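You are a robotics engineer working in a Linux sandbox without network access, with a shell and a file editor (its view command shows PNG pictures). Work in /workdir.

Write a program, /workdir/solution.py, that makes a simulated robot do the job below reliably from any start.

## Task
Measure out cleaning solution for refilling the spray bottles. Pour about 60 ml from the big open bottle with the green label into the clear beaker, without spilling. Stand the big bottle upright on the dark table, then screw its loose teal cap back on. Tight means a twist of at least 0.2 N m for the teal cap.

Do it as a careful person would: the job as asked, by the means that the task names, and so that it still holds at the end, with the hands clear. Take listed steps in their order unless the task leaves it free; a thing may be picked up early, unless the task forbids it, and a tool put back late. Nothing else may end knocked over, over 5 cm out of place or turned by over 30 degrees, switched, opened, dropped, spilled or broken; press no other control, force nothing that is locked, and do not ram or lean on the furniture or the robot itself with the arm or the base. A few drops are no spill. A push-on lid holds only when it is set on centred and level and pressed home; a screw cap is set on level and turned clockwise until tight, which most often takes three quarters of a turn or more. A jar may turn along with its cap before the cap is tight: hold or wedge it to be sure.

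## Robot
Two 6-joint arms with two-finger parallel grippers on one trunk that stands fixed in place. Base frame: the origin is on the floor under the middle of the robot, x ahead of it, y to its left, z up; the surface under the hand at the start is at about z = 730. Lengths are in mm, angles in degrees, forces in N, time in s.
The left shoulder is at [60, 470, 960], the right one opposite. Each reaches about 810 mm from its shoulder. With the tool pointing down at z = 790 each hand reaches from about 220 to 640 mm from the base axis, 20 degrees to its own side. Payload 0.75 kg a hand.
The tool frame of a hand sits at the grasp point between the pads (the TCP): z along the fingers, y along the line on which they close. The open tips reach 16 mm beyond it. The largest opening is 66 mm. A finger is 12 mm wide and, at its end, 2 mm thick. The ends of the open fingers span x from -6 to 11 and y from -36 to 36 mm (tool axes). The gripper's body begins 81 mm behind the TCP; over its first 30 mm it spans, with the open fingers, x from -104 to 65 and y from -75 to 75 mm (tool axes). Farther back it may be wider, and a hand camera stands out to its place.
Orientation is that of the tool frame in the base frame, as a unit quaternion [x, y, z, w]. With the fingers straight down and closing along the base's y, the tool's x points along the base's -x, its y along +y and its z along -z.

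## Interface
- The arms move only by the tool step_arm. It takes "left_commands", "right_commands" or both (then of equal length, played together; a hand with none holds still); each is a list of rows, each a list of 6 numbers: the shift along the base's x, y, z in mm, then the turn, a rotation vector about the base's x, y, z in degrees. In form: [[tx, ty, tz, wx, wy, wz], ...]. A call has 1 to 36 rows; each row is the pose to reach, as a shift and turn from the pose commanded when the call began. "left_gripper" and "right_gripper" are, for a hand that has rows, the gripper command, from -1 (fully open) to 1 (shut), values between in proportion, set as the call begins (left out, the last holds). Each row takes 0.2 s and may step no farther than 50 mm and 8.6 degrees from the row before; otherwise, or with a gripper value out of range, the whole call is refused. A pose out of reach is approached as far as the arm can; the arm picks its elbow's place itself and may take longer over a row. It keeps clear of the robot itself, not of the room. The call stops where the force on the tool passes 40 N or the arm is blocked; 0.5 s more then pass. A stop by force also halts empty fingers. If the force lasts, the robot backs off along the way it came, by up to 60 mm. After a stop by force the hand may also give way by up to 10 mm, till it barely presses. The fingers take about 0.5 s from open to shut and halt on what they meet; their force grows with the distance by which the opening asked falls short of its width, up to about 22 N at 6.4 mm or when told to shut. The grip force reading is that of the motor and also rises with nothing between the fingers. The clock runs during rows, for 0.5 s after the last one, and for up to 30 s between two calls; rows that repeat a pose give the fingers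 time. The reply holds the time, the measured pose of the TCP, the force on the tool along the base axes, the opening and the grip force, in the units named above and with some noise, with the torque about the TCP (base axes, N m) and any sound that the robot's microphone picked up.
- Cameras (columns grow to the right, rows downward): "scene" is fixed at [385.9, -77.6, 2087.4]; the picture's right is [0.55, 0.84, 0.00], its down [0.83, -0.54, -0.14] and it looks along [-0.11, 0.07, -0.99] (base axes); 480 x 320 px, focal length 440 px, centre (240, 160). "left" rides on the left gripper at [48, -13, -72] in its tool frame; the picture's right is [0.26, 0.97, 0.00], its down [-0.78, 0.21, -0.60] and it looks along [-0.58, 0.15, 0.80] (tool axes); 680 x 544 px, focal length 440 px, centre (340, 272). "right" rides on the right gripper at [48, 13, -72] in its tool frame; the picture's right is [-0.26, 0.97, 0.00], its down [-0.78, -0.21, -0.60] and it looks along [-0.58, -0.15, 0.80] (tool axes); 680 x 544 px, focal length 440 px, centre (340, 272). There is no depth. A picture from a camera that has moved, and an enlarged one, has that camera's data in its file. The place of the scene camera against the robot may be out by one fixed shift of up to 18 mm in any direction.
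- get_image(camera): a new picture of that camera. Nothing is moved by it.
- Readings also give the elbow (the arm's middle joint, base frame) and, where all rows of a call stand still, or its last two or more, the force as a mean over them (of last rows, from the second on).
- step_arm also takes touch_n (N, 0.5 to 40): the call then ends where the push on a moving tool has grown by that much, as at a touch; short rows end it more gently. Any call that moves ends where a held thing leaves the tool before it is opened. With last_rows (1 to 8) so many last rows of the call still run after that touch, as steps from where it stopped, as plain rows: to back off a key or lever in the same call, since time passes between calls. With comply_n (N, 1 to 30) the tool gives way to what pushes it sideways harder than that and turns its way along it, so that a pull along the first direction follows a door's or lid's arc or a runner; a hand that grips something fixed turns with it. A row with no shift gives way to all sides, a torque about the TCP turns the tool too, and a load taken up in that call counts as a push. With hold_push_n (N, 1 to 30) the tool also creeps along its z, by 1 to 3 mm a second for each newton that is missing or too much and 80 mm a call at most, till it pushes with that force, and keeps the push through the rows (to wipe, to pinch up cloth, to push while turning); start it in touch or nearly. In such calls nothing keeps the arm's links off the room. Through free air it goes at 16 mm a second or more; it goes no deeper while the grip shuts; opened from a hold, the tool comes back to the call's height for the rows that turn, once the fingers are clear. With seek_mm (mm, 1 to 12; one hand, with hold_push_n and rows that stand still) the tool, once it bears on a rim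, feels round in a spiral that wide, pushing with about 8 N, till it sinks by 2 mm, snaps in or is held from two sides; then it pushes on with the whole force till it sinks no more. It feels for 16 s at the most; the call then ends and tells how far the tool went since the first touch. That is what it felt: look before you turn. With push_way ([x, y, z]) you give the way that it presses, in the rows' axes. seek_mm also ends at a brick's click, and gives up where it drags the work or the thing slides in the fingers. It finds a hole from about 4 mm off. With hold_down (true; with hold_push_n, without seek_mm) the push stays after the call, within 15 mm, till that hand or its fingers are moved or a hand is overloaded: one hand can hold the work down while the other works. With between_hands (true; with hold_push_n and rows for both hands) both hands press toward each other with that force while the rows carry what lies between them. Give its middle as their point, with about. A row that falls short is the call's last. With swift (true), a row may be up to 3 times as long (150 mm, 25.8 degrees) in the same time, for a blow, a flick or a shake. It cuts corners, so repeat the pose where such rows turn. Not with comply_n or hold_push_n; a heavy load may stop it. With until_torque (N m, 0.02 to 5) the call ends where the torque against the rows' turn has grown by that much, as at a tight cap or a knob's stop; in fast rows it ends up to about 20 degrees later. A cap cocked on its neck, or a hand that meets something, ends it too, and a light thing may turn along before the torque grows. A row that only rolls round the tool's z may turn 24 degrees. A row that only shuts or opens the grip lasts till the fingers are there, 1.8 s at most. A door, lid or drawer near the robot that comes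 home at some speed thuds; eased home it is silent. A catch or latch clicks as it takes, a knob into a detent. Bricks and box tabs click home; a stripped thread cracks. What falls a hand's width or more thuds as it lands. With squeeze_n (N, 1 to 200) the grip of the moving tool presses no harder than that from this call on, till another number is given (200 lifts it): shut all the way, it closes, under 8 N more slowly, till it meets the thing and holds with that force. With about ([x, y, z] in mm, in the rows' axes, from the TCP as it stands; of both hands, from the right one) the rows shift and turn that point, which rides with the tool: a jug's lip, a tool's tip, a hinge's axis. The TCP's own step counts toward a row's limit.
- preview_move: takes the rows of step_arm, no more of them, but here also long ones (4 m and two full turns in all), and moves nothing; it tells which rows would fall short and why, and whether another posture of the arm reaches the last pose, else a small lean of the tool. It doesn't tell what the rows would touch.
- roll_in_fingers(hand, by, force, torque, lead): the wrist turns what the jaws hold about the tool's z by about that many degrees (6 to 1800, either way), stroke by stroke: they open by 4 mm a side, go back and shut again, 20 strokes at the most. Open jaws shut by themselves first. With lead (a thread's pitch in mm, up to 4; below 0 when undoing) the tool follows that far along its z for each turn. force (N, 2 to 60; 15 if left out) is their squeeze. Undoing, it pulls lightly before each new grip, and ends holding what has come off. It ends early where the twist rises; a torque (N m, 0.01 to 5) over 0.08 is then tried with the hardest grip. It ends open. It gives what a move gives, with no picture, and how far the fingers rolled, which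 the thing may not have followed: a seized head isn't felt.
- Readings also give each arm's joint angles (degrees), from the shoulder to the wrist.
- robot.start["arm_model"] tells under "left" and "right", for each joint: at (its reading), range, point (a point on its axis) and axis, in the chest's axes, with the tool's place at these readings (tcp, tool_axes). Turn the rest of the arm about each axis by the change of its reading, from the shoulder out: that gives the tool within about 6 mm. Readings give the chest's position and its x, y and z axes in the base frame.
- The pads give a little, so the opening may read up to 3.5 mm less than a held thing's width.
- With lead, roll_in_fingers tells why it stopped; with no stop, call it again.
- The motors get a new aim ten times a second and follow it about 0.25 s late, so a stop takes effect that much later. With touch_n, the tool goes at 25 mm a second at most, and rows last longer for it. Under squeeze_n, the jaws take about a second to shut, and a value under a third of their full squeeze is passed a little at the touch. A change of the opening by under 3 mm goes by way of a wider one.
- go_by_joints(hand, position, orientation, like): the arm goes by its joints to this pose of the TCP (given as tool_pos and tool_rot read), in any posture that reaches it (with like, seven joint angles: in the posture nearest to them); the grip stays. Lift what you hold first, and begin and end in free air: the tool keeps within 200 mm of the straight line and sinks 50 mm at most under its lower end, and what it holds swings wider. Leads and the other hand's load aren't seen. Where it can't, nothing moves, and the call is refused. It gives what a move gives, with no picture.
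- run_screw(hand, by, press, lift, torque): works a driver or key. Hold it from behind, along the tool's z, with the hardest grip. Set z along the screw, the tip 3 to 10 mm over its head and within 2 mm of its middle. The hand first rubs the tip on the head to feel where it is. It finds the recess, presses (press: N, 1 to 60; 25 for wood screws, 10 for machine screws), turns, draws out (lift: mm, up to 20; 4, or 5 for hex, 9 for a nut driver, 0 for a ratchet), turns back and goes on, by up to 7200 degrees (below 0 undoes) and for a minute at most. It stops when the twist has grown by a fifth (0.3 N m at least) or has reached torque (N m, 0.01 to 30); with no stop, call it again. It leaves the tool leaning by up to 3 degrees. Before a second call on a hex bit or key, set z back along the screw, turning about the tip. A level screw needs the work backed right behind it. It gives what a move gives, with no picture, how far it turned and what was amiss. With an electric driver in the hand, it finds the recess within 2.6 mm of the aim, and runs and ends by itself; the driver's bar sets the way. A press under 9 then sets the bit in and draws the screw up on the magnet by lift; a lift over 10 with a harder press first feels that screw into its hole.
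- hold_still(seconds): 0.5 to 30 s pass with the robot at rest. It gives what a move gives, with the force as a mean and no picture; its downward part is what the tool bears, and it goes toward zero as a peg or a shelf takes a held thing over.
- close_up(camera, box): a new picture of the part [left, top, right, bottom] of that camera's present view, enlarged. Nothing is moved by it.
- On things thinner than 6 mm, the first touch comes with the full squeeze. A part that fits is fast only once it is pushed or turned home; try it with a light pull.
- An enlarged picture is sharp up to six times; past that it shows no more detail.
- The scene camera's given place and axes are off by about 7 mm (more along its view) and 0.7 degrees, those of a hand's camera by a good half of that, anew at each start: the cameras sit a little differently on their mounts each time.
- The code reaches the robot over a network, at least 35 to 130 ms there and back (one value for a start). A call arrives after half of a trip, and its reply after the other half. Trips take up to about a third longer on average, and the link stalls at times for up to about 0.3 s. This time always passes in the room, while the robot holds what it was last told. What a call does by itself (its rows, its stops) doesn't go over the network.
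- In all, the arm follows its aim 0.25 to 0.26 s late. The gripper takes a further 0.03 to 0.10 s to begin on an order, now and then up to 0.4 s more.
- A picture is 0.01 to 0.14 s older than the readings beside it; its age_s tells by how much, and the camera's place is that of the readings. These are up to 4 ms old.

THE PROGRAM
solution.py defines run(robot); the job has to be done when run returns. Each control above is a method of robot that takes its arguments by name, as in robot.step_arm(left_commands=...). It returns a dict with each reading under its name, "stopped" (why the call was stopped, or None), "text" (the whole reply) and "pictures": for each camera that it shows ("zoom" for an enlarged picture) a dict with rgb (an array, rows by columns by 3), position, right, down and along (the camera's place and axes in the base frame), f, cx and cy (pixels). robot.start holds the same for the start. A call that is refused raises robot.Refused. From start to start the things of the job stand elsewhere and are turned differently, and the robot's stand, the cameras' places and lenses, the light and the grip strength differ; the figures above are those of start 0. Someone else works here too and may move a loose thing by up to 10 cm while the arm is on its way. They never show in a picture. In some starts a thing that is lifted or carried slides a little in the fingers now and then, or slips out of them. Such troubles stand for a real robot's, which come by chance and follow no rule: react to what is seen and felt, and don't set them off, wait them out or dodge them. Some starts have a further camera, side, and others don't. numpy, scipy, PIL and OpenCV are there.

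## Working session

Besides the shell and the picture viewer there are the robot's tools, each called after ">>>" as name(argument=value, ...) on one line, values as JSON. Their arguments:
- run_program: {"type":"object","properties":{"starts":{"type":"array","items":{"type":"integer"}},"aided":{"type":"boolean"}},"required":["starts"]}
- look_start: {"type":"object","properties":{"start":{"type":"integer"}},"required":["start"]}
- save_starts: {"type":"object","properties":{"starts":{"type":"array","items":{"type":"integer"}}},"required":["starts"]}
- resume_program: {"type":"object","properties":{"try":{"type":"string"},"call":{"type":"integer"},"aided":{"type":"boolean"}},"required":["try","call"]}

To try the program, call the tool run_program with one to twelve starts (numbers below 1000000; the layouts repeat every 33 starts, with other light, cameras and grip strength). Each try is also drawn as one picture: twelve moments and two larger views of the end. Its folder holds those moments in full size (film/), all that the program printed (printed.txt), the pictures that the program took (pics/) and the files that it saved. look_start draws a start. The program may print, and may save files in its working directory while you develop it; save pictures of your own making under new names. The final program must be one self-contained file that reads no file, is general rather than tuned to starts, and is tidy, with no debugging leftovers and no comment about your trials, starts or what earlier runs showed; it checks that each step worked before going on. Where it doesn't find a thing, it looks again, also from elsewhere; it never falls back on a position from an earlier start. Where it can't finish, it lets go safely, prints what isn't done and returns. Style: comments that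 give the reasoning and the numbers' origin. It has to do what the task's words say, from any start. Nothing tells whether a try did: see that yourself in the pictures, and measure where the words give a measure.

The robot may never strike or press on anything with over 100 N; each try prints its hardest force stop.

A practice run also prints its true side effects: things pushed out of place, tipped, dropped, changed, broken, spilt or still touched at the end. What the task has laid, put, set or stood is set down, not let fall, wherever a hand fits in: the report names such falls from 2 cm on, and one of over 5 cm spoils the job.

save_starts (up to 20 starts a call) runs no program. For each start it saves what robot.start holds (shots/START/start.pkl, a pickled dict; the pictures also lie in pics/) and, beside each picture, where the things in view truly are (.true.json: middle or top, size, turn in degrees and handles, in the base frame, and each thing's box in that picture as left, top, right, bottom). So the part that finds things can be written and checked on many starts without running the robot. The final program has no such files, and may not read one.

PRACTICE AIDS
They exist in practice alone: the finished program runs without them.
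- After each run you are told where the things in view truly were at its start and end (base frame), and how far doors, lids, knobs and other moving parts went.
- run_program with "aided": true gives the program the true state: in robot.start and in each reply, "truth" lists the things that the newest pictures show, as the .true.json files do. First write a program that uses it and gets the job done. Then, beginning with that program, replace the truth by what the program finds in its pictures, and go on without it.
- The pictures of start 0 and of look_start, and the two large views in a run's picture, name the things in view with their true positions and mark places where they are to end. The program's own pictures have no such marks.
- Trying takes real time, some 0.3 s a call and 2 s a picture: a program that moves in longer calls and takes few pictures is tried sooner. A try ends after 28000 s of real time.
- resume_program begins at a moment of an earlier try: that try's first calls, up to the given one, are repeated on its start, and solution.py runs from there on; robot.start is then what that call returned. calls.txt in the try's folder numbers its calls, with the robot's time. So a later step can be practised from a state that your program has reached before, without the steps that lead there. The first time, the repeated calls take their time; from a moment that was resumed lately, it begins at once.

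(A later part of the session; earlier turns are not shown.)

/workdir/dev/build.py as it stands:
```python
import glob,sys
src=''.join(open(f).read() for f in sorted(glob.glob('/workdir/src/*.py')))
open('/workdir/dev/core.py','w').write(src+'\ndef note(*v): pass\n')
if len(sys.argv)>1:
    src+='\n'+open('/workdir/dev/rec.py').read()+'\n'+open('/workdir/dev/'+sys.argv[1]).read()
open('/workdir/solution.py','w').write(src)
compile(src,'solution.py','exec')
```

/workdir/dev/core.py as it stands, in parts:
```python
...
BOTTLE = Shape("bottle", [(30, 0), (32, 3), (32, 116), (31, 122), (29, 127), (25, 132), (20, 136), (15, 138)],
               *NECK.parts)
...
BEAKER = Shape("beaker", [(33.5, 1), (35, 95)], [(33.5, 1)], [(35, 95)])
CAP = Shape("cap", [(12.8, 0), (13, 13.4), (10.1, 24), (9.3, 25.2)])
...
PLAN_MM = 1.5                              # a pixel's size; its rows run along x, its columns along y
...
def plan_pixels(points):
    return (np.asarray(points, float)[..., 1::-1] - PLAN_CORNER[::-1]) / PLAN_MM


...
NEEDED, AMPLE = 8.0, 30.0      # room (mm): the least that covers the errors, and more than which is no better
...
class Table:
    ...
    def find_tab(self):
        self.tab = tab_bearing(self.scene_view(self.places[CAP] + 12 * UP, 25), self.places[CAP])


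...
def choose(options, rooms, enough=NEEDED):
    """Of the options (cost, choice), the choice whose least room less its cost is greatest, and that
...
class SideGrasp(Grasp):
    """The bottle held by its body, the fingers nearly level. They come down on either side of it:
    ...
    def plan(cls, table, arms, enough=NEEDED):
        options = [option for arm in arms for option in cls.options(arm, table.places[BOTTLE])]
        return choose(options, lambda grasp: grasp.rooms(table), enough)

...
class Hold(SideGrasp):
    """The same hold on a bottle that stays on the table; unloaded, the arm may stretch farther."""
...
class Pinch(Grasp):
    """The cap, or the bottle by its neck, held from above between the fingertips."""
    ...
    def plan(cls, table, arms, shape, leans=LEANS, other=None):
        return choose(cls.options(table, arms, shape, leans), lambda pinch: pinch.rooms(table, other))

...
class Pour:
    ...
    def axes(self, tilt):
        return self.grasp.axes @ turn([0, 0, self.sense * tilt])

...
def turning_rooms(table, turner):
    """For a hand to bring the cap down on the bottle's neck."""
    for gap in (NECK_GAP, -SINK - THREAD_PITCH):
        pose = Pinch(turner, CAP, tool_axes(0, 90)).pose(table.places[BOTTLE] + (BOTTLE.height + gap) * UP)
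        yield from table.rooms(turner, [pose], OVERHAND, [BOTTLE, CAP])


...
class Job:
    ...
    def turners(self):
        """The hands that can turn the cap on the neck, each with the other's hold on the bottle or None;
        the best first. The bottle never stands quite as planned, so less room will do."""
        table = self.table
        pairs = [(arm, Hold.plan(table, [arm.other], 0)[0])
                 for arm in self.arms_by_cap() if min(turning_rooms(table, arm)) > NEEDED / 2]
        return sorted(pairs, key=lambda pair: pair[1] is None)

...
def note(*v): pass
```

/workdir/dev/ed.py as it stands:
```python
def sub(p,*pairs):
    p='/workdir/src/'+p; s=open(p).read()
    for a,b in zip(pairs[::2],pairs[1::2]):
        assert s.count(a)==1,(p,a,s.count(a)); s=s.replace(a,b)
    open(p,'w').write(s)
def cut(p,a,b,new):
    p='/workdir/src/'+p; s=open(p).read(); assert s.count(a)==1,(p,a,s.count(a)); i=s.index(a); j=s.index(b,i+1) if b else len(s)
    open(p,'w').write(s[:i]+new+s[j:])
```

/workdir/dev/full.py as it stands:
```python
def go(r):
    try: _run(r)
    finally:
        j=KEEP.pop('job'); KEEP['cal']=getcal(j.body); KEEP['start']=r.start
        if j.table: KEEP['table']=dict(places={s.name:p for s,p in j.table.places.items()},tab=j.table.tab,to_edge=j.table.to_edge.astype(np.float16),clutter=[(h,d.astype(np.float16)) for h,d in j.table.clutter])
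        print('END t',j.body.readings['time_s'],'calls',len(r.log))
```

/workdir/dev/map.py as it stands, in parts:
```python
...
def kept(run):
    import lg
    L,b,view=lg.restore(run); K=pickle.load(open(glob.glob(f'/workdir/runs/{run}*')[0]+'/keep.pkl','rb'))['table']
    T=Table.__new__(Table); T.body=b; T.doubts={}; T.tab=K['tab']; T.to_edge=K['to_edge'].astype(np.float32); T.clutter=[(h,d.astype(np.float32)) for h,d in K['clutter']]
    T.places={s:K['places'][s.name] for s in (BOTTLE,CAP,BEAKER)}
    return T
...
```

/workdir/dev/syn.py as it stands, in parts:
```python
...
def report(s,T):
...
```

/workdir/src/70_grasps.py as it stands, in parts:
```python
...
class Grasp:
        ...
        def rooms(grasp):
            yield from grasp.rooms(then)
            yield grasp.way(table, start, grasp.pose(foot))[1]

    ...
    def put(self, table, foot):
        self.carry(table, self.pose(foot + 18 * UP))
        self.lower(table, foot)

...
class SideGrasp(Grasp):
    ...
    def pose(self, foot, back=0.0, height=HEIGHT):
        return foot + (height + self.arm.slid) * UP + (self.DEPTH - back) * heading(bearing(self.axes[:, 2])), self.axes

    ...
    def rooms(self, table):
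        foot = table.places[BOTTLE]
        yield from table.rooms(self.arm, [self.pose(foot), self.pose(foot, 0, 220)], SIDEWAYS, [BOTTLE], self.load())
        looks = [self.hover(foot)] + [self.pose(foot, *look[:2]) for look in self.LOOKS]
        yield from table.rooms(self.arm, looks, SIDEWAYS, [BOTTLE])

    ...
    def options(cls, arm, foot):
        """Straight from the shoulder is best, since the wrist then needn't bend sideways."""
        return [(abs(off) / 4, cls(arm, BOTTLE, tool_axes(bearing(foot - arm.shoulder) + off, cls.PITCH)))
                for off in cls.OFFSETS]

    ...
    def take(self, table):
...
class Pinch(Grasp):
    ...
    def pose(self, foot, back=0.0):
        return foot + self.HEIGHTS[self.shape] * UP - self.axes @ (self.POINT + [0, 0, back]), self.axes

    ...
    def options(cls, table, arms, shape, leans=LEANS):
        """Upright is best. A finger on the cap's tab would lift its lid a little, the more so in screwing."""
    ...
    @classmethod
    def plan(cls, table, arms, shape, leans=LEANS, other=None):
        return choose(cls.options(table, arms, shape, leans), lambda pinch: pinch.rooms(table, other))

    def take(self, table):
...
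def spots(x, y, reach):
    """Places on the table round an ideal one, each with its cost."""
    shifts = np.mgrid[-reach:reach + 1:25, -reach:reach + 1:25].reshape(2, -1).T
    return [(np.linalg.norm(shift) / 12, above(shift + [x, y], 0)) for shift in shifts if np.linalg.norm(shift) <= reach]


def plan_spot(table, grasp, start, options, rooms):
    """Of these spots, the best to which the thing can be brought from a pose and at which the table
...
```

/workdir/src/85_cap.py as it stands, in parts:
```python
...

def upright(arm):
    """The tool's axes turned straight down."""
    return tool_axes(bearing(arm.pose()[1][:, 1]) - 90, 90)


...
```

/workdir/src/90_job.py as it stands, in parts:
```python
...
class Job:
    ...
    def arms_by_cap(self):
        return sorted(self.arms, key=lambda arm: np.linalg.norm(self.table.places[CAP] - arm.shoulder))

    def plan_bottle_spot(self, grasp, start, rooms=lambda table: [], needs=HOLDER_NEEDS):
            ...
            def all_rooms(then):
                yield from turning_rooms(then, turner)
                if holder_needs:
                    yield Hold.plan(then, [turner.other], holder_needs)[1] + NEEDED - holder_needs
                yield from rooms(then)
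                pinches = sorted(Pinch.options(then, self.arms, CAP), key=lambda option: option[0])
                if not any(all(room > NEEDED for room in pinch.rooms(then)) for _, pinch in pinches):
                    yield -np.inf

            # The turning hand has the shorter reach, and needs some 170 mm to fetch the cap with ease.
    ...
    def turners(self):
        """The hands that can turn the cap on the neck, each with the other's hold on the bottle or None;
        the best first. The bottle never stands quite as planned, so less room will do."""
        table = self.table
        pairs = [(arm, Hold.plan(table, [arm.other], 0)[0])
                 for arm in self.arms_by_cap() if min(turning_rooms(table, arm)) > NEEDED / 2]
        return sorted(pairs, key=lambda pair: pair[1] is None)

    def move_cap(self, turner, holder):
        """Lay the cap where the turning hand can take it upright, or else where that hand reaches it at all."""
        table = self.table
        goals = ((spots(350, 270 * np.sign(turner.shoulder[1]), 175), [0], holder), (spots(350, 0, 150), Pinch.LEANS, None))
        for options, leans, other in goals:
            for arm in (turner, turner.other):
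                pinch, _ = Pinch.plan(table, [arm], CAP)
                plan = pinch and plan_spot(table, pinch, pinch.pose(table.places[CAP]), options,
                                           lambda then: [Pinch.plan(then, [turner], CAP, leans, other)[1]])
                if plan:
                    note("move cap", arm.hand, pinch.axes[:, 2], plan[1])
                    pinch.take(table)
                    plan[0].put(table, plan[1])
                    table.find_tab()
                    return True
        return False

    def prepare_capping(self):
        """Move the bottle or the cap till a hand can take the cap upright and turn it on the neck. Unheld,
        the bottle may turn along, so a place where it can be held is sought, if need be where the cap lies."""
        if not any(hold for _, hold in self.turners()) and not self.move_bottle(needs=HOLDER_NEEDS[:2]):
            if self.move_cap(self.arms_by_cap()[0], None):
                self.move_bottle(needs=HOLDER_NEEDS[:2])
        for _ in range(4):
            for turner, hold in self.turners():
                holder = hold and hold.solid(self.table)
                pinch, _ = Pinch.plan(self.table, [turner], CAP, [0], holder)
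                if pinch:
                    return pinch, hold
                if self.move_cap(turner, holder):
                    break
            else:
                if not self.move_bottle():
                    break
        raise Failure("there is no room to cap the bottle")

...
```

```bash
cd /workdir && cat runs/037_start175/notes.txt | grep -v -E '^(slide|pour |flow|seen|turn|locate)' | head -60; cat runs/037_start175/printed.txt; python3 dev/map.py 037_start175 rl; cat dev/syn.py
```

```text
places [ 298.02 -117.85  730.  ] [ 357.24 -200.7   730.  ] [337.76  32.37 730.  ] tab 88.62
over [-0.69  0.48 -0.16]
down [ 0.    1.26 -0.41]
close bottle 57.3
mouth 113 [ 2.75  1.42 -8.95] 0.37
aim [3.8  8.91 3.8 ]
mouth 117 [-0.23  0.1  -0.11] 0.38
aim [ 0.01 -0.38 -3.04]
rest 52.03
rest 57.47
put [ 0.74  1.6  11.02]
cap right -90.0 FREE
down [-0.6   0.28 -0.3 ]
close cap 24.6
held 237 [-1.22 -0.33  0.44] 0.7
over neck 0 [ 0.31  0.42 -4.66]
pressed [ 0.54  1.1  -9.3 ]
slid -0.61
close cap 23.6
slid -1.81
close cap 23.6
slid -2.1
close cap 23.3
slid -3.95
close cap 23.6
slid -3.06
close cap 0.3
FAILURE 452 the right hand got no proper hold of the cap
Attempt 1: the right hand got no proper hold of the cap
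Not done: the cap isn't screwed on tight.
END t 569.3 calls 459
{'bottle': array([253.91,  -7.96]), 'cap': array([ 357.24, -200.85]), 'beaker': array([338.06,  32.37])}
turner r
      160  140  120  100   80   60   40   20    0  -20  -40  -60  -80 -100 -120 -140 -160 -180 -200
 445    .    .    .    .    .    .    .    .    .    .    .    .    .    .    5    -    -    -    -
 425    .    .    .    .    .    .    .    .    .    .    .    .    .    -    7    7    0    -    -
 405    .    .    .    .    .    x    x    x    x    .    .    .    -    -    2    5    4    x    x
 385    .    .    .    .    x    x    x    x    x    x    .    -    -    -    0    2    x    x    x
 365    .    .    .    x    x    x    x    x    x    x    -    -    -    -    -    2    x    x    x
 345    .    .    .    x    x    x    x    x    x    x    x    -    -    -    -    5    x    x    x
 325    .    .    .    x    x    x    x    x    x    x    x    -    -    -    -    2    x    x    x
 305    .    .    .    x    x    x    x    x    x    x    -    -    -    -    -    6    6    8    x
 285    .    .    .    .    x    x    x    x    x    x    -    -    -    -    0    6    6    3    9
 265    .    .    .    .    .    .    x    x    -    -    -    -    -    -    2    3    4    5    6
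 245    x    x    x    x    x    x    x    x    x    x    x    x    x    x    x    x    x    x    x
turner l
      160  140  120  100   80   60   40   20    0  -20  -40  -60  -80 -100 -120 -140 -160 -180 -200
 445    -    -    -    .    .    .    .    .    .    .    .    .    .    .    .    .    .    .    .
 425    -    -    -    -    .    .    .    .    .    .    .    .    .    .    .    .    .    .    .
 405    -    -    -    -    -    x    x    x    x    .    .    .    .    .    .    .    .    x    x
 385    -    -    -    -    x    x    x    x    x    x    .    .    .    .    .    .    x    x    x
 365    -    -    -    x    x    x    x    x    x    x    .    .    .    .    .    .    x    x    x
 345    -    -    -    x    x    x    x    x    x    x    x    .    .    .    .    .    x    x    x
 325    -    -    -    x    x    x    x    x    x    x    x    .    .    .    .    .    x    x    x
 305    -    -    -    x    x    x    x    x    x    x    .    .    .    .    .    .    .    .    x
 285    -    -    -    -    x    x    x    x    x    x    .    .    .    .    .    .    .    .    .
 265    -    -    -    -    -    -    x    x    7    0    .    .    .    .    .    .    .    .    .
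 245    x    x    x    x    x    x    x    x    x    x    x    x    x    x    x    x    x    x    x
# synthetic tables from the truth of the saved starts
import json,glob,pickle,time,sys
from core import *
import core
np.set_printoptions(suppress=True,linewidth=200,precision=1)
def table(s):
    th={}
    for f in glob.glob(f'/workdir/shots/{s}/pics/*.true.json'):
        for t in json.load(open(f))['things']: th[t['name']]=t
    class R: start=pickle.load(open(f'/workdir/shots/{s}/start.pkl','rb'))
    b=Body(R); T=Table.__new__(Table); T.body=b; T.doubts={}
    P=lambda n: above(th[n]['centre'],0)
    rot=turn([0,0,th['dark table']['yaw']-180]); ex,ey=rot[:,0],rot[:,1]
    if 'teal cap' in th: C=P('teal cap'); W=C+112*ex-155*ey
    else: W=P('white spray head'); C=W-112*ex+155*ey
    if s==26: C=np.array([400,-370,730.])
    T.places={BOTTLE:P('solution bottle'),CAP:C,BEAKER:P('lab beaker')}; T.tab=bearing(ey)
    tall=np.zeros(PLAN_SHAPE,bool)
    for p in (W,W+70*ex-26*ey,W+127*ex-18*ey): tall|=near(p,28)
    low=tall.copy()
    for n,t in th.items():
        if 'spray' in n: tall|=near(t['centre'],28)
        elif n not in('solution bottle','teal cap','lab beaker','dark table') and 'lid' not in n and 'centre' in t and 'size' in t and t['centre'][2]>730: low|=near(t['centre'],max(t['size'][:2])*0.6)
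    d=(PLAN_GRID-np.array(th['dark table']['top']))@rot
    T.to_edge=distances(~((abs(d[...,0])<443)&(abs(d[...,1])<613)&(PLAN_GRID[...,0]>PLATE_X)))
    T.clutter=[(TALL,distances(tall)),(LOW,distances(low|tall))]
    return T
def lean(p): return None if p is None else (p.arm.hand[0],round(bearing(p.axes[:,1])-90),round(np.degrees(np.arccos(-p.axes[2,2]))))
def off(g,p): return round((bearing(g.axes[:,2])-bearing(p-g.arm.shoulder)+180)%360-180)
def qq(g,pose): return g.arm.solve(*pose,g.posture)[[3,4,5]].round().astype(int).tolist()
def report(s,T):
    j=Job.__new__(Job); j.body=T.body; j.arms=list(T.body.arms.values()); j.table=T; out=[]; t0=time.time()
    def take(g,t): out.append(f'take {g.shape.name[:3]} {type(g).__name__[0]}{g.arm.hand[0]}{qq(g,g.pose(t.places[g.shape]))[0]}')
    def put(g,t,foot): t.places[g.shape]=foot; out.append(f'put {foot[0]:.0f},{foot[1]:.0f} e{qq(g,g.pose(foot))[0]}')
    core.SideGrasp.take=core.Pinch.take=take; core.Grasp.put=put; core.Table.find_tab=lambda t:None
    try:
        if len(sys.argv)>2:
            for a in j.arms:
                g,r=SideGrasp.plan(T,[a]); K=T.places[BEAKER]
                if g:
                    p,r2=Pour.plan(T,a,g.pose(T.places[BOTTLE])); out.append(f'[{a.hand[0]} g{round(r)} e{qq(g,g.pose(T.places[BOTTLE]))[0]} p{p and (round(r2),p.sense,qq(p.grasp,p.pose(K))[0])}]')
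        g,p,room=j.plan_pour(T)
        if not p:
            j.move_bottle(lambda then:[j.plan_pour(then)[2]]); g,p,room=j.plan_pour(T)
        K=T.places[BEAKER]; st=j.plan_bottle_spot(p.grasp,p.pose(K)); g.take(T)
        out.append(f'POUR {p.arm.hand[0]} room {room:.0f} s{p.sense} off {off(p.grasp,K)} q{qq(p.grasp,p.pose(K))}'); st[0].put(T,st[1])
        pinch,hold=j.prepare_capping()
        hold.take(T) if hold else out.append('FREE')
        pinch.take(T)
    except Exception as e: out.append('FAIL '+repr(e))
    print(s,'; '.join(out),'%.0fs'%(time.time()-t0),flush=True)
if __name__=='__main__':
  for s in (range(int(sys.argv[1]),33,2) if sys.argv[1] in '01' else eval(sys.argv[1])): report(s,table(s))
```

```bash
cd /workdir && cat > dev/t175.py <<'EOF'
import sys; sys.path.insert(0,'dev')
sys.argv=['x','037_start175','']
from map import *
T=kept('037_start175')
j=Job.__new__(Job); j.body=T.body; j.arms=list(T.body.arms.values()); j.table=T
for a in j.arms: print(a.hand,min(turning_rooms(T,a)),Hold.plan(T,[a.other],-10)[1],Pinch.plan(T,[a],CAP)[1])
print([(a.hand,h) for a,h in j.turners()])
print(SideGrasp.plan(T,j.arms),Pinch.plan(T,j.arms,BOTTLE))
im=np.dstack([np.clip(T.clutter[0][1]*20,0,255),np.clip(T.clutter[1][1]*20,0,255),np.clip(T.to_edge*20,0,255)]).astype(np.uint8)
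for s,p in T.places.items(): cv2.circle(im,tuple(int(x) for x in plan_pixels(p)),int(s.radius/PLAN_MM),(255,0,0),1)
cv2.imwrite('/tmp/a.png',im[...,::-1])
EOF
python3 dev/t175.py; grep -a -n "pour right\|pour left" runs/037_start175/notes.txt
```

```text
left 7.977796711804977 17.021700944967733 -inf
right 13.447464328721722 -9.88292019174915 30.0
[('left', <core.Hold object at 0x7fe8228185f0>), ('right', None)]
(<core.SideGrasp object at 0x7fe82400dc50>, np.float64(17.021700944967733)) (<core.Pinch object at 0x7fe8228189b0>, np.float64(28.194802131903913))
8:pour right -1 17.02 spot [255.  -5. 730.]
```

View /workdir/runs/037_start175/film.png

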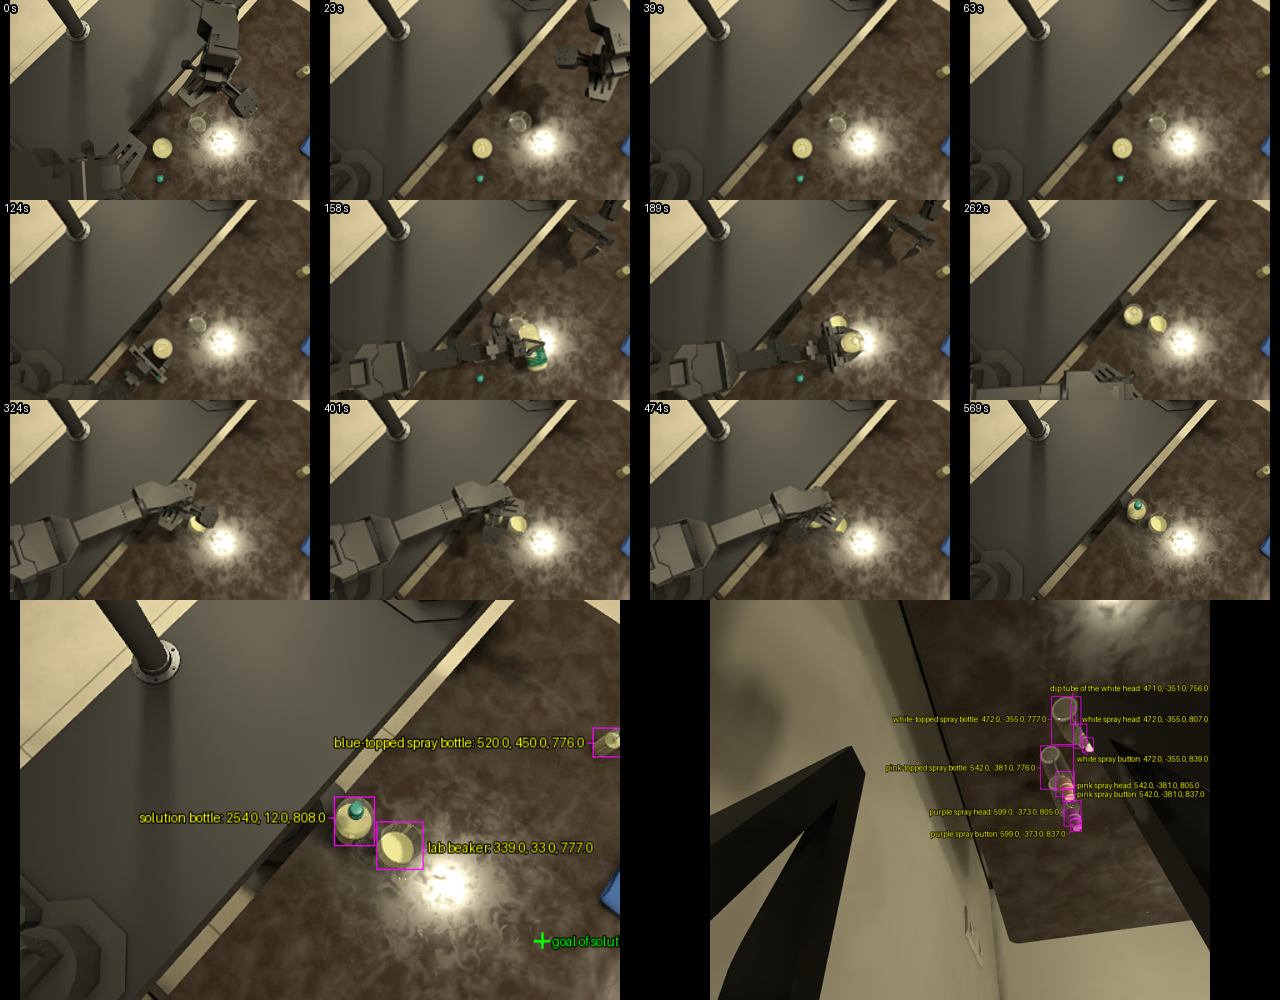

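```bash
cd /workdir && (timeout 560 python3 dev/syn.py 0 > /tmp/s0.txt & timeout 560 python3 dev/syn.py 1 > /tmp/s1.txt; wait); sort -n /tmp/s0.txt /tmp/s1.txt | sed 's/ q\[[^]]*\]//; s/ e[0-9]*//g' | cut -c1-200
```

```text
0 take bot Pr103; put 305,-45; take bot Sl104; POUR l room 23 s1 off 0; put 330,-45; take bot Hl102; take cap Pr122 13s
1 take bot Sl78; POUR l room 15 s1 off 0; put 380,-70; take bot Hl93; take cap Pr116 2s
2 take bot Sl82; POUR l room 16 s1 off 0; put 330,-45; take cap Pr114; put 300,-245; take bot Hl104; take cap Pr125 6s
3 take bot Sl86; POUR l room 15 s-1 off -60; put 280,-145; take cap Pr72; put 350,-270; take bot Hl80; take cap Pr120 69s
4 take bot Sl80; POUR l room 17 s1 off 0; put 330,-45; take bot Hl105; take cap Pr122 2s
5 take bot Sl86; POUR l room 23 s1 off 0; put 330,-70; take bot Hl97; take cap Pr110 11s
6 take bot Sr125; POUR r room 15 s-1 off 0; put 355,-95; take cap Pr115; put 300,-220; take bot Hl91; take cap Pr121 30s
7 take bot Sl89; POUR l room 22 s1 off 0; put 280,-20; take bot Hl108; take cap Pr115 7s
8 take bot Sr94; put 255,5; take bot Sl102; POUR l room 25 s1 off 0; put 255,5; take bot Hl102; take cap Pr73 43s
9 take bot Sr107; POUR r room 25 s-1 off -10; put 330,-70; take bot Hl97; take cap Pr110 12s
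10 take bot Sr131; POUR r room 17 s-1 off -10; put 280,-195; take cap Pr116; put 350,-295; take bot Hl68; take cap Pr123 23s
11 take bot Sr94; put 330,-95; take bot Sl90; POUR l room 25 s1 off 0; put 330,-70; take bot Hl97; take cap Pr97 15s
12 take bot Sr86; POUR r room 16 s-1 off -10; put 280,-20; take bot Hl107; take cap Pr91 3s
13 take bot Sr106; put 330,-70; take bot Sl96; POUR l room 18 s1 off 10; put 330,-70; take bot Hl97; take cap Pr80 35s
14 take bot Sl89; POUR l room 8 s1 off 0; put 255,-120; take cap Pr78; put 375,-270; take bot Hl78; take cap Pr115 18s
15 take bot Sl111; POUR l room 22 s1 off -20; put 355,145; take cap Pl73; put 425,320; take bot Hr77; take cap Pl110 42s
16 take bot Pr95; put 305,-70; take bot Sl99; POUR l room 25 s1 off 0; put 330,-70; take bot Hl98; take cap Pr118 15s
17 take bot Sl90; POUR l room 25 s1 off 0; put 305,-45; take bot Hl103; take cap Pr107 6s
18 take bot Sr99; POUR r room 10 s-1 off -10; put 330,-70; take bot Hl97; take cap Pr109 14s
19 take bot Sr114; POUR r room 20 s-1 off -10; put 305,-70; take bot Hl98; take cap Pr96 5s
20 take bot Sr103; POUR r room 25 s-1 off 0; put 330,-70; take bot Hl98; take cap Pr110 9s
21 take bot Sr114; POUR r room 25 s-1 off 0; put 355,-70; take bot Hl80; take cap Pr122 6s
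22 take bot Sl102; POUR l room 25 s1 off 0; put 305,-45; take bot Hl103; take cap Pr102 9s
23 take bot Sl90; POUR l room 15 s1 off 10; put 330,-70; take bot Hl97; take cap Pr91 9s
24 take bot Sr131; POUR r room 10 s-1 off 0; put 330,-70; take bot Hl97; take cap Pr114 13s
25 take bot Sl91; POUR l room 19 s1 off 10; put 330,-70; take cap Pr81; put 350,-270; take bot Hl97; take cap Pr120 21s
26 take bot Sr131; POUR r room 25 s-1 off 0; put 280,-120; take bot Hl90; take cap Pr119 11s
27 take bot Sr91; POUR r room 13 s-1 off -10; put 330,-70; take cap Pr84; put 350,-270; take bot Hl97; take cap Pr120 29s
28 take bot Sr107; POUR r room 24 s-1 off 0; put 280,-70; take cap Pr116; put 325,-270; take bot Hl101; take cap Pr125 10s
29 take bot Sr99; put 380,-70; take bot Sl93; POUR l room 25 s1 off 0; put 380,-70; take bot Hl93; take cap Pr115 9s
30 take bot Sl102; POUR l room 16 s-1 off -60; put 305,-20; take cap Pr82; put 350,-270; take bot Hl108; take cap Pr120 14s
31 take bot Sr123; POUR r room 23 s-1 off -10; put 280,-20; take bot Hl111; take cap Pr117 3s
32 take bot Sl83; POUR l room 19 s1 off 0; put 330,-70; take bot Hl97; take cap Pr122 3s
```

```bash
cd /workdir && python3 - <<'EOF'
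import sys; sys.path.insert(0,'/workdir/dev')
from ed import *
sub('90_job.py','''                pinches = sorted(Pinch.options(then, self.arms, CAP), key=lambda option: option[0])
                if not any(all(room > NEEDED for room in pinch.rooms(then)) for _, pinch in pinches):
                    yield -np.inf
''','''                if not reaches_cap(then, turner):
                    yield -np.inf
''','''        """The hands that can turn the cap on the neck, each with the other's hold on the bottle or None;
        the best first. The bottle never stands quite as planned, so less room will do."""
        table = self.table
        pairs = [(arm, Hold.plan(table, [arm.other], 0)[0])
                 for arm in self.arms_by_cap() if min(turning_rooms(table, arm)) > NEEDED / 2]
''','''        """The hands that can fetch the cap and turn it on the neck, each with the other's hold on the bottle
        or None; the best first. The bottle never stands quite as planned, so less room will do."""
        table = self.table
        pairs = [(arm, Hold.plan(table, [arm.other], 0)[0]) for arm in self.arms_by_cap()
                 if min(turning_rooms(table, arm)) > NEEDED / 2 and reaches_cap(table, arm, NEEDED / 2)]
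''')
cut('90_job.py','    def move_cap(','    def prepare_capping','''    def move_cap(self, turner, holder):
        """Lay the cap where the turning hand can take it upright; False if there is no such place."""
        table = self.table
        pinch, _ = Pinch.plan(table, [turner], CAP, enough=NEEDED / 2)
        plan = pinch and plan_spot(table, pinch, pinch.pose(table.places[CAP]), spots(350, 270 * np.sign(turner.shoulder[1]), 175),
                                   lambda then: [Pinch.plan(then, [turner], CAP, [0], holder)[1]])
        if plan:
            note("move cap", turner.hand, pinch.axes[:, 2], plan[1])
            pinch.take(table)
            plan[0].put(table, plan[1])
            table.find_tab()
        return bool(plan)

''')
sub('70_grasps.py','''    def plan(cls, table, arms, shape, leans=LEANS, other=None):
        return choose(cls.options(table, arms, shape, leans), lambda pinch: pinch.rooms(table, other))
''','''    def plan(cls, table, arms, shape, leans=LEANS, other=None, enough=NEEDED):
        return choose(cls.options(table, arms, shape, leans), lambda pinch: pinch.rooms(table, other), enough)
''')
sub('85_cap.py','''def upright(arm):''','''def reaches_cap(table, arm, enough=NEEDED):
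    pinches = sorted(Pinch.options(table, [arm], CAP), key=lambda option: option[0])
    return any(all(room > enough for room in pinch.rooms(table)) for _, pinch in pinches)


def upright(arm):''')
EOF
python3 dev/build.py full.py; cat > dev/t175.py <<'EOF'
import sys; sys.path.insert(0,'dev')
R=sys.argv[1:]; sys.argv=['x','037_start175','']
from map import *
for r in R:
    T=kept(r); l=open(glob.glob(f'runs/{r}*')[0]+'/notes.txt').readline()
    P=[np.array(x.split(),float) for x in __import__('re').findall(r'\[([^]]*)\]',l)]
    T.places=dict(zip((BOTTLE,CAP,BEAKER),P)); sys.argv=['x','0']
    report(r,T)
EOF
python3 dev/t175.py 037_start175 034_start175
```

```text
037_start175 FAIL KeyError(<core.Shape object at 0x7fa50bcbe850>) 0s
034_start175 FAIL KeyError(<core.Shape object at 0x7fa50bcbe850>) 0s
```

```bash
cd /workdir && sed -i "s|l=open(glob.glob(f'runs/{r}\*')\[0\]+'/notes.txt').readline()|l=[l for l in open(glob.glob(f'runs/{r}*')[0]+'/notes.txt') if l.startswith('places')][0]|" dev/t175.py && cp dev/t175.py dev/replan.py && python3 dev/replan.py 037_start175 034_start175
```

```text
037_start175 take bot Sr131; POUR r room 17 s-1 off -10 q[110, 3, -54]; put 280,-145 e129; take cap Pr120; put 350,-270 e131; take bot Hl84; take cap Pr120 29s
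034_start175 take bot Sr131; POUR r room 17 s-1 off 20 q[92, -50, -53]; put 255,-45 e116; take bot Pr92; put 430,-145 e85; take cap Pr130; put 350,-295 e142; take bot Hl58; take cap Pr123 92s
```

>>> run_program(starts=[208,198,199,200,210,211])

```text
start 208: the program ran to its end; ended at 573 s after 493 calls; force stops 0; side effects: none; picture: runs/038_start208/film.png
truly, at the start (base frame, mm): solution bottle middle [301.0, -118.0, 808.0], turned 40.0 degrees; lab beaker middle [339.0, 33.0, 777.0], turned 6.0 degrees; dark table top [650.0, 92.0, 730.0], turned 180.0 degrees; white spray button middle [472.0, -355.0, 839.0], slid to -0.0 (shut 0.0, open 5.0); white spray head middle [472.0, -355.0, 807.0], turned 70.0 degrees; flip lid of the solution bottle middle [360.0, -200.0, 750.0], turned to -0.0 degrees (shut 0.0, open 150.0); teal cap middle [360.0, -200.0, 740.0], turned 180.0 degrees; pink spray button middle [542.0, -381.0, 837.0], slid to -0.0 (shut 0.0, open 5.0); white-topped spray bottle middle [472.0, -355.0, 777.0], turned 70.0 degrees; pink spray head middle [542.0, -381.0, 805.0], turned -140.0 degrees; dip tube of the white head middle [471.0, -351.0, 756.0], turned to -0.1 degrees (shut -32.0, open 32.0); purple spray button middle [599.0, -373.0, 837.0], slid to -0.0 (shut 0.0, open 5.0); purple spray head middle [599.0, -373.0, 805.0], turned -30.0 degrees; pink-topped spray bottle middle [542.0, -381.0, 776.0], turned -140.0 degrees; dip tube of the pink head middle [545.0, -379.0, 756.0], turned to -0.1 degrees (shut -32.0, open 32.0); purple-topped spray bottle middle [599.0, -373.0, 776.0], turned -30.0 degrees
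truly, at the end (base frame, mm): solution bottle middle [438.0, -117.0, 808.0], turned 30.0 degrees; lab beaker middle [340.0, 31.0, 777.0], turned 9.0 degrees; white spray button middle [472.0, -355.0, 839.0], slid to -0.0 (shut 0.0, open 5.0); white spray head middle [472.0, -355.0, 807.0], turned 70.0 degrees; pink spray button middle [542.0, -381.0, 837.0], slid to -0.0 (shut 0.0, open 5.0); pink spray head middle [542.0, -381.0, 805.0], turned -140.0 degrees; white-topped spray bottle middle [472.0, -355.0, 777.0], turned 70.0 degrees; purple spray button middle [599.0, -373.0, 837.0], slid to -0.0 (shut 0.0, open 5.0); purple spray head middle [599.0, -373.0, 805.0], turned -30.0 degrees; pink-topped spray bottle middle [542.0, -381.0, 776.0], turned -140.0 degrees; flip lid of the solution bottle middle [438.0, -117.0, 893.0], turned to -0.0 degrees (shut 0.0, open 150.0); dip tube of the pink head middle [545.0, -379.0, 756.0], turned to -0.1 degrees (shut -32.0, open 32.0); teal cap middle [438.0, -117.0, 883.0], turned 56.0 degrees
truly, parts that move: white spray button slides from 0 (shut) to 5 (open) mm: -0 at the start, -0 to -0 on the way, -0 at the end; flip lid of the solution bottle turns from 0 (shut) to 150 (open) degrees: -0 at the start, -0 to -0 on the way, -0 at the end; pink spray button slides from 0 (shut) to 5 (open) mm: -0 at the start, -0 to -0 on the way, -0 at the end; dip tube of the white head turns from -32 (shut) to 32 (open) degrees: -0.1 at the start, -0.1 to -0.1 on the way, -0.1 at the end; purple spray button slides from 0 (shut) to 5 (open) mm: -0 at the start, -0 to -0 on the way, -0 at the end; dip tube of the pink head turns from -32 (shut) to 32 (open) degrees: -0.1 at the start, -0.1 to -0.1 on the way, -0.1 at the end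; blue spray button slides from 0 (shut) to 5 (open) mm: -0 at the start, -0 to -0 on the way, -0 at the end; green spray button slides from 0 (shut) to 5 (open) mm: -0 at the start, -0 to -0 on the way, -0 at the end
Done: 59 ml are in the beaker, and the bottle stands capped.
END t 572.8 calls 494

start 198: the program ran to its end; ended at 389 s after 348 calls; force stops 0; side effects: none; picture: runs/038_start198/film.png
truly, at the start (base frame, mm): solution bottle middle [382.0, -232.0, 808.0], turned 160.0 degrees; lab beaker middle [397.0, 159.0, 777.0], turned 18.0 degrees; dark table top [700.0, 92.0, 730.0], turned 180.0 degrees; white spray button middle [388.0, -355.0, 839.0], slid to -0.0 (shut 0.0, open 5.0); white spray head middle [388.0, -355.0, 807.0], turned 70.0 degrees; pink spray button middle [458.0, -381.0, 837.0], slid to -0.0 (shut 0.0, open 5.0); pink spray head middle [458.0, -381.0, 805.0], turned -140.0 degrees; purple spray button middle [515.0, -373.0, 837.0], slid to -0.0 (shut 0.0, open 5.0); white-topped spray bottle middle [388.0, -355.0, 777.0], turned 70.0 degrees; purple spray head middle [515.0, -373.0, 805.0], turned -30.0 degrees; flip lid of the solution bottle middle [275.0, -200.0, 750.0], turned to -0.0 degrees (shut 0.0, open 150.0); dip tube of the white head middle [387.0, -351.0, 756.0], turned to -0.1 degrees (shut -32.0, open 32.0); pink-topped spray bottle middle [458.0, -381.0, 776.0], turned -140.0 degrees; dip tube of the pink head middle [461.0, -379.0, 756.0], turned to -0.1 degrees (shut -32.0, open 32.0); purple-topped spray bottle middle [515.0, -373.0, 776.0], turned -30.0 degrees; dip tube of the purple head middle [511.0, -375.0, 756.0], turned to -0.1 degrees (shut -32.0, open 32.0)
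truly, at the end (base frame, mm): solution bottle middle [331.0, -47.0, 808.0], turned -164.0 degrees; lab beaker middle [397.0, 159.0, 777.0], turned 18.0 degrees; dark table top [700.0, 92.0, 730.0], turned 180.0 degrees; white spray button middle [388.0, -355.0, 839.0], slid to -0.0 (shut 0.0, open 5.0); white spray head middle [388.0, -355.0, 807.0], turned 70.0 degrees; pink spray button middle [458.0, -381.0, 837.0], slid to -0.0 (shut 0.0, open 5.0); pink spray head middle [458.0, -381.0, 805.0], turned -140.0 degrees; purple spray button middle [515.0, -373.0, 837.0], slid to -0.0 (shut 0.0, open 5.0); white-topped spray bottle middle [388.0, -355.0, 777.0], turned 70.0 degrees; purple spray head middle [515.0, -373.0, 805.0], turned -30.0 degrees; dip tube of the white head middle [387.0, -351.0, 756.0], turned to -0.1 degrees (shut -32.0, open 32.0); pink-topped spray bottle middle [458.0, -381.0, 776.0], turned -140.0 degrees; dip tube of the pink head middle [461.0, -379.0, 756.0], turned to -0.1 degrees (shut -32.0, open 32.0); blue spray head middle [570.0, 450.0, 805.0], turned 0.0 degrees; purple-topped spray bottle middle [515.0, -373.0, 776.0], turned -30.0 degrees; dip tube of the purple head middle [511.0, -375.0, 756.0], turned to -0.1 degrees (shut -32.0, open 32.0)
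truly, parts that move: white spray button slides from 0 (shut) to 5 (open) mm: -0 at the start, -0 to -0 on the way, -0 at the end; pink spray button slides from 0 (shut) to 5 (open) mm: -0 at the start, -0 to -0 on the way, -0 at the end; purple spray button slides from 0 (shut) to 5 (open) mm: -0 at the start, -0 to -0 on the way, -0 at the end; flip lid of the solution bottle turns from 0 (shut) to 150 (open) degrees: -0 at the start, -0 to -0 on the way, -0 at the end; dip tube of the white head turns from -32 (shut) to 32 (open) degrees: -0.1 at the start, -0.1 to -0.1 on the way, -0.1 at the end; dip tube of the pink head turns from -32 (shut) to 32 (open) degrees: -0.1 at the start, -0.1 to -0.1 on the way, -0.1 at the end; dip tube of the purple head turns from -32 (shut) to 32 (open) degrees: -0.1 at the start, -0.1 to -0.1 on the way, -0.1 at the end; blue spray button slides from 0 (shut) to 5 (open) mm: -0 at the start, -0 to -0 on the way, -0 at the end
Done: 61 ml are in the beaker, and the bottle stands capped.
END t 388.5 calls 349

start 199: the program ran to its end; ended at 372 s after 337 calls; force stops 0; side effects: none; picture: runs/038_start199/film.png
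truly, at the start (base frame, mm): solution bottle middle [444.0, -92.0, 808.0], turned 36.0 degrees; lab beaker middle [514.0, 50.0, 777.0], turned -165.0 degrees; dark table top [750.0, 92.0, 730.0], turned 180.0 degrees; white spray button middle [426.0, -355.0, 839.0], slid to -0.0 (shut 0.0, open 5.0); white spray head middle [426.0, -355.0, 807.0], turned 70.0 degrees; pink spray button middle [496.0, -381.0, 837.0], slid to -0.0 (shut 0.0, open 5.0); pink spray head middle [496.0, -381.0, 805.0], turned -140.0 degrees; purple spray button middle [553.0, -373.0, 837.0], slid to -0.0 (shut 0.0, open 5.0); white-topped spray bottle middle [426.0, -355.0, 777.0], turned 70.0 degrees; purple spray head middle [553.0, -373.0, 805.0], turned -30.0 degrees; dip tube of the white head middle [425.0, -351.0, 756.0], turned to -0.1 degrees (shut -32.0, open 32.0); flip lid of the solution bottle middle [313.0, -200.0, 750.0], turned to -0.0 degrees (shut 0.0, open 150.0); pink-topped spray bottle middle [496.0, -381.0, 776.0], turned -140.0 degrees; dip tube of the pink head middle [499.0, -379.0, 756.0], turned to -0.1 degrees (shut -32.0, open 32.0); purple-topped spray bottle middle [553.0, -373.0, 776.0], turned -30.0 degrees; dip tube of the purple head middle [549.0, -375.0, 756.0], turned to -0.1 degrees (shut -32.0, open 32.0)
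truly, at the end (base frame, mm): solution bottle middle [332.0, -43.0, 808.0], turned 11.0 degrees; lab beaker middle [514.0, 50.0, 777.0], turned -165.0 degrees; white spray button middle [426.0, -355.0, 839.0], slid to -0.0 (shut 0.0, open 5.0); white spray head middle [426.0, -355.0, 807.0], turned 70.0 degrees; pink spray button middle [496.0, -381.0, 837.0], slid to -0.0 (shut 0.0, open 5.0); pink spray head middle [496.0, -381.0, 805.0], turned -140.0 degrees; white-topped spray bottle middle [426.0, -355.0, 777.0], turned 70.0 degrees; purple spray button middle [553.0, -373.0, 837.0], slid to -0.0 (shut 0.0, open 5.0); dip tube of the white head middle [425.0, -351.0, 756.0], turned to -0.1 degrees (shut -32.0, open 32.0); purple spray head middle [553.0, -373.0, 805.0], turned -30.0 degrees; pink-topped spray bottle middle [496.0, -381.0, 776.0], turned -140.0 degrees; blue spray button middle [620.0, 450.0, 837.0], slid to -0.0 (shut 0.0, open 5.0); dip tube of the pink head middle [499.0, -379.0, 756.0], turned to -0.1 degrees (shut -32.0, open 32.0); blue spray head middle [620.0, 450.0, 805.0], turned 0.0 degrees; purple-topped spray bottle middle [553.0, -373.0, 776.0], turned -30.0 degrees; dip tube of the purple head middle [549.0, -375.0, 756.0], turned to -0.1 degrees (shut -32.0, open 32.0)
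truly, parts that move: white spray button slides from 0 (shut) to 5 (open) mm: -0 at the start, -0 to -0 on the way, -0 at the end; pink spray button slides from 0 (shut) to 5 (open) mm: -0 at the start, -0 to -0 on the way, -0 at the end; purple spray button slides from 0 (shut) to 5 (open) mm: -0 at the start, -0 to -0 on the way, -0 at the end; dip tube of the white head turns from -32 (shut) to 32 (open) degrees: -0.1 at the start, -0.1 to -0.1 on the way, -0.1 at the end; flip lid of the solution bottle turns from 0 (shut) to 150 (open) degrees: -0 at the start, -0 to -0 on the way, -0 at the end; dip tube of the pink head turns from -32 (shut) to 32 (open) degrees: -0.1 at the start, -0.1 to -0.1 on the way, -0.1 at the end; dip tube of the purple head turns from -32 (shut) to 32 (open) degrees: -0.1 at the start, -0.1 to -0.1 on the way, -0.1 at the end; blue spray button slides from 0 (shut) to 5 (open) mm: -0 at the start, -0 to -0 on the way, -0 at the end
Done: 60 ml are in the beaker, and the bottle stands capped.
END t 371.3 calls 338

start 200: the program ran to its end; ended at 383 s after 364 calls; force stops 0; side effects: none; picture: runs/038_start200/film.png
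truly, at the start (base frame, mm): solution bottle middle [459.0, -59.0, 808.0], turned -94.0 degrees; lab beaker middle [373.0, 141.0, 777.0], turned -17.0 degrees; dark table top [700.0, 92.0, 730.0], turned -180.0 degrees; white spray button middle [375.0, -355.0, 839.0], slid to -0.0 (shut 0.0, open 5.0); flip lid of the solution bottle middle [262.0, -200.0, 750.0], turned to -0.0 degrees (shut 0.0, open 150.0); white spray head middle [375.0, -355.0, 807.0], turned 70.0 degrees; pink spray button middle [445.0, -381.0, 837.0], slid to -0.0 (shut 0.0, open 5.0); pink spray head middle [445.0, -381.0, 805.0], turned -140.0 degrees; white-topped spray bottle middle [375.0, -355.0, 777.0], turned 70.0 degrees; dip tube of the white head middle [374.0, -351.0, 756.0], turned to -0.1 degrees (shut -32.0, open 32.0); purple spray head middle [502.0, -373.0, 805.0], turned -30.0 degrees; pink-topped spray bottle middle [445.0, -381.0, 776.0], turned -140.0 degrees; dip tube of the pink head middle [448.0, -379.0, 756.0], turned to -0.1 degrees (shut -32.0, open 32.0); purple-topped spray bottle middle [502.0, -373.0, 776.0], turned -30.0 degrees
truly, at the end (base frame, mm): solution bottle middle [331.0, -43.0, 808.0], turned -122.0 degrees; lab beaker middle [373.0, 141.0, 777.0], turned -17.0 degrees; white spray button middle [375.0, -355.0, 839.0], slid to -0.0 (shut 0.0, open 5.0); white spray head middle [375.0, -355.0, 807.0], turned 70.0 degrees; pink spray button middle [445.0, -381.0, 837.0], slid to -0.0 (shut 0.0, open 5.0); pink spray head middle [445.0, -381.0, 805.0], turned -140.0 degrees; purple spray button middle [502.0, -373.0, 837.0], slid to -0.0 (shut 0.0, open 5.0); purple spray head middle [502.0, -373.0, 805.0], turned -30.0 degrees; white-topped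 spray bottle middle [375.0, -355.0, 777.0], turned 70.0 degrees; dip tube of the white head middle [374.0, -351.0, 756.0], turned to -0.1 degrees (shut -32.0, open 32.0); pink-topped spray bottle middle [445.0, -381.0, 776.0], turned -140.0 degrees; dip tube of the pink head middle [448.0, -379.0, 756.0], turned to -0.1 degrees (shut -32.0, open 32.0); purple-topped spray bottle middle [502.0, -373.0, 776.0], turned -30.0 degrees; dip tube of the purple head middle [498.0, -374.0, 756.0], turned to -0.1 degrees (shut -32.0, open 32.0)
truly, parts that move: white spray button slides from 0 (shut) to 5 (open) mm: -0 at the start, -0 to -0 on the way, -0 at the end; flip lid of the solution bottle turns from 0 (shut) to 150 (open) degrees: -0 at the start, -0 to -0 on the way, -0 at the end; pink spray button slides from 0 (shut) to 5 (open) mm: -0 at the start, -0 to -0 on the way, -0 at the end; dip tube of the white head turns from -32 (shut) to 32 (open) degrees: -0.1 at the start, -0.1 to -0.1 on the way, -0.1 at the end; dip tube of the pink head turns from -32 (shut) to 32 (open) degrees: -0.1 at the start, -0.1 to -0.1 on the way, -0.1 at the end; purple spray button slides from 0 (shut) to 5 (open) mm: -0 at the start, -0 to -0 on the way, -0 at the end; dip tube of the purple head turns from -32 (shut) to 32 (open) degrees: -0.1 at the start, -0.1 to -0.1 on the way, -0.1 at the end; blue spray button slides from 0 (shut) to 5 (open) mm: -0 at the start, -0 to -0 on the way, -0 at the end
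Done: 57 ml are in the beaker, and the bottle stands capped.
END t 383.3 calls 365

start 210: the program ran to its end; ended at 350 s after 330 calls; force stops 0; side effects: none; picture: runs/038_start210/film.png
truly, at the start (base frame, mm): solution bottle middle [527.0, -10.0, 808.0], turned -158.0 degrees; lab beaker middle [414.0, 119.0, 777.0], turned -52.0 degrees; dark table top [650.0, 92.0, 730.0], turned -180.0 degrees; flip lid of the solution bottle middle [400.0, -153.0, 750.0], turned to -0.0 degrees (shut 0.0, open 150.0); teal cap middle [400.0, -153.0, 740.0], turned -180.0 degrees; white spray button middle [512.0, -308.0, 839.0], slid to -0.0 (shut 0.0, open 5.0); white spray head middle [512.0, -308.0, 807.0], turned 70.0 degrees; white-topped spray bottle middle [512.0, -308.0, 777.0], turned 70.0 degrees; pink spray button middle [583.0, -334.0, 837.0], slid to -0.0 (shut 0.0, open 5.0); pink spray head middle [583.0, -334.0, 805.0], turned -140.0 degrees; purple spray button middle [639.0, -325.0, 837.0], slid to -0.0 (shut 0.0, open 5.0); blue spray button middle [520.0, 450.0, 837.0], slid to -0.0 (shut 0.0, open 5.0); pink-topped spray bottle middle [583.0, -334.0, 776.0], turned -140.0 degrees; purple spray head middle [639.0, -325.0, 805.0], turned -30.0 degrees; blue spray head middle [520.0, 450.0, 805.0], turned 0.0 degrees; dip tube of the pink head middle [586.0, -332.0, 756.0], turned to -0.1 degrees (shut -32.0, open 32.0)
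truly, at the end (base frame, mm): solution bottle middle [277.0, -20.0, 808.0], turned -109.0 degrees; lab beaker middle [414.0, 119.0, 777.0], turned -52.0 degrees; blue spray button middle [520.0, 450.0, 837.0], slid to -0.0 (shut 0.0, open 5.0); blue spray head middle [520.0, 450.0, 805.0], turned 0.0 degrees; white spray button middle [512.0, -308.0, 839.0], slid to -0.0 (shut 0.0, open 5.0); white spray head middle [512.0, -308.0, 807.0], turned 70.0 degrees; blue-topped spray bottle middle [520.0, 450.0, 776.0], turned 0.0 degrees; pink spray button middle [583.0, -334.0, 837.0], slid to -0.0 (shut 0.0, open 5.0); pink spray head middle [583.0, -334.0, 805.0], turned -140.0 degrees; white-topped spray bottle middle [512.0, -308.0, 777.0], turned 70.0 degrees
truly, parts that move: flip lid of the solution bottle turns from 0 (shut) to 150 (open) degrees: -0 at the start, -0 to -0 on the way, -0 at the end; white spray button slides from 0 (shut) to 5 (open) mm: -0 at the start, -0 to -0 on the way, -0 at the end; pink spray button slides from 0 (shut) to 5 (open) mm: -0 at the start, -0 to -0 on the way, -0 at the end; purple spray button slides from 0 (shut) to 5 (open) mm: -0 at the start, -0 to -0 on the way, -0 at the end; blue spray button slides from 0 (shut) to 5 (open) mm: -0 at the start, -0 to -0 on the way, -0 at the end; dip tube of the pink head turns from -32 (shut) to 32 (open) degrees: -0.1 at the start, -0.1 to -0.1 on the way, -0.1 at the end; dip tube of the white head turns from -32 (shut) to 32 (open) degrees: -0.1 at the start, -0.1 to -0.1 on the way, -0.1 at the end; green spray button slides from 0 (shut) to 5 (open) mm: -0 at the start, -0 to -0 on the way, -0 at the end
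Done: 60 ml are in the beaker, and the bottle stands capped.
END t 349.4 calls 331

start 211: the program ran to its end; ended at 451 s after 363 calls; force stops 0; side effects: none; picture: runs/038_start211/film.png
truly, at the start (base frame, mm): solution bottle middle [577.0, -213.0, 808.0], turned -92.0 degrees; lab beaker middle [607.0, 65.0, 777.0], turned 129.0 degrees; dark table top [600.0, 92.0, 730.0], turned 180.0 degrees; flip lid of the solution bottle middle [480.0, -200.0, 750.0], turned to -0.0 degrees (shut 0.0, open 150.0); teal cap middle [480.0, -200.0, 740.0], turned 180.0 degrees; white spray button middle [592.0, -355.0, 839.0], slid to -0.0 (shut 0.0, open 5.0); white spray head middle [592.0, -355.0, 807.0], turned 70.0 degrees; white-topped spray bottle middle [592.0, -355.0, 777.0], turned 70.0 degrees; dip tube of the white head middle [591.0, -351.0, 756.0], turned to -0.1 degrees (shut -32.0, open 32.0); pink spray button middle [662.0, -381.0, 837.0], slid to -0.0 (shut 0.0, open 5.0); pink spray head middle [662.0, -381.0, 805.0], turned -140.0 degrees; pink-topped spray bottle middle [662.0, -381.0, 776.0], turned -140.0 degrees; purple spray button middle [719.0, -373.0, 837.0], slid to -0.0 (shut 0.0, open 5.0); dip tube of the pink head middle [665.0, -380.0, 756.0], turned to -0.1 degrees (shut -32.0, open 32.0); purple spray head middle [719.0, -373.0, 805.0], turned -30.0 degrees
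truly, at the end (base frame, mm): solution bottle middle [335.0, -74.0, 808.0], turned -55.0 degrees; lab beaker middle [607.0, 65.0, 777.0], turned 129.0 degrees; dark table top [600.0, 92.0, 730.0], turned 180.0 degrees; blue spray button middle [470.0, 450.0, 837.0], slid to -0.0 (shut 0.0, open 5.0); blue spray head middle [470.0, 450.0, 805.0], turned 0.0 degrees; blue-topped spray bottle middle [470.0, 450.0, 776.0], turned 0.0 degrees; green spray button middle [580.0, 470.0, 839.0], slid to -0.0 (shut 0.0, open 5.0); green spray head middle [580.0, 470.0, 807.0], turned -120.0 degrees; white spray button middle [592.0, -355.0, 839.0], slid to -0.0 (shut 0.0, open 5.0); white spray head middle [592.0, -355.0, 807.0], turned 70.0 degrees; sponge middle [490.0, 620.0, 746.0]; green-topped spray bottle middle [580.0, 470.0, 777.0], turned -120.0 degrees; flip lid of the solution bottle middle [335.0, -74.0, 893.0], turned to -0.0 degrees (shut 0.0, open 150.0)
truly, parts that move: flip lid of the solution bottle turns from 0 (shut) to 150 (open) degrees: -0 at the start, -0 to -0 on the way, -0 at the end; white spray button slides from 0 (shut) to 5 (open) mm: -0 at the start, -0 to -0 on the way, -0 at the end; dip tube of the white head turns from -32 (shut) to 32 (open) degrees: -0.1 at the start, -0.1 to -0.1 on the way, -0.1 at the end; pink spray button slides from 0 (shut) to 5 (open) mm: -0 at the start, -0 to -0 on the way, -0 at the end; purple spray button slides from 0 (shut) to 5 (open) mm: -0 at the start, -0 to -0 on the way, -0 at the end; dip tube of the pink head turns from -32 (shut) to 32 (open) degrees: -0.1 at the start, -0.1 to -0.1 on the way, -0.1 at the end; blue spray button slides from 0 (shut) to 5 (open) mm: -0 at the start, -0 to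 -0 on the way, -0 at the end; green spray button slides from 0 (shut) to 5 (open) mm: -0 at the start, -0 to -0 on the way, -0 at the end
Done: 61 ml are in the beaker, and the bottle stands capped.
END t 450.8 calls 364
```

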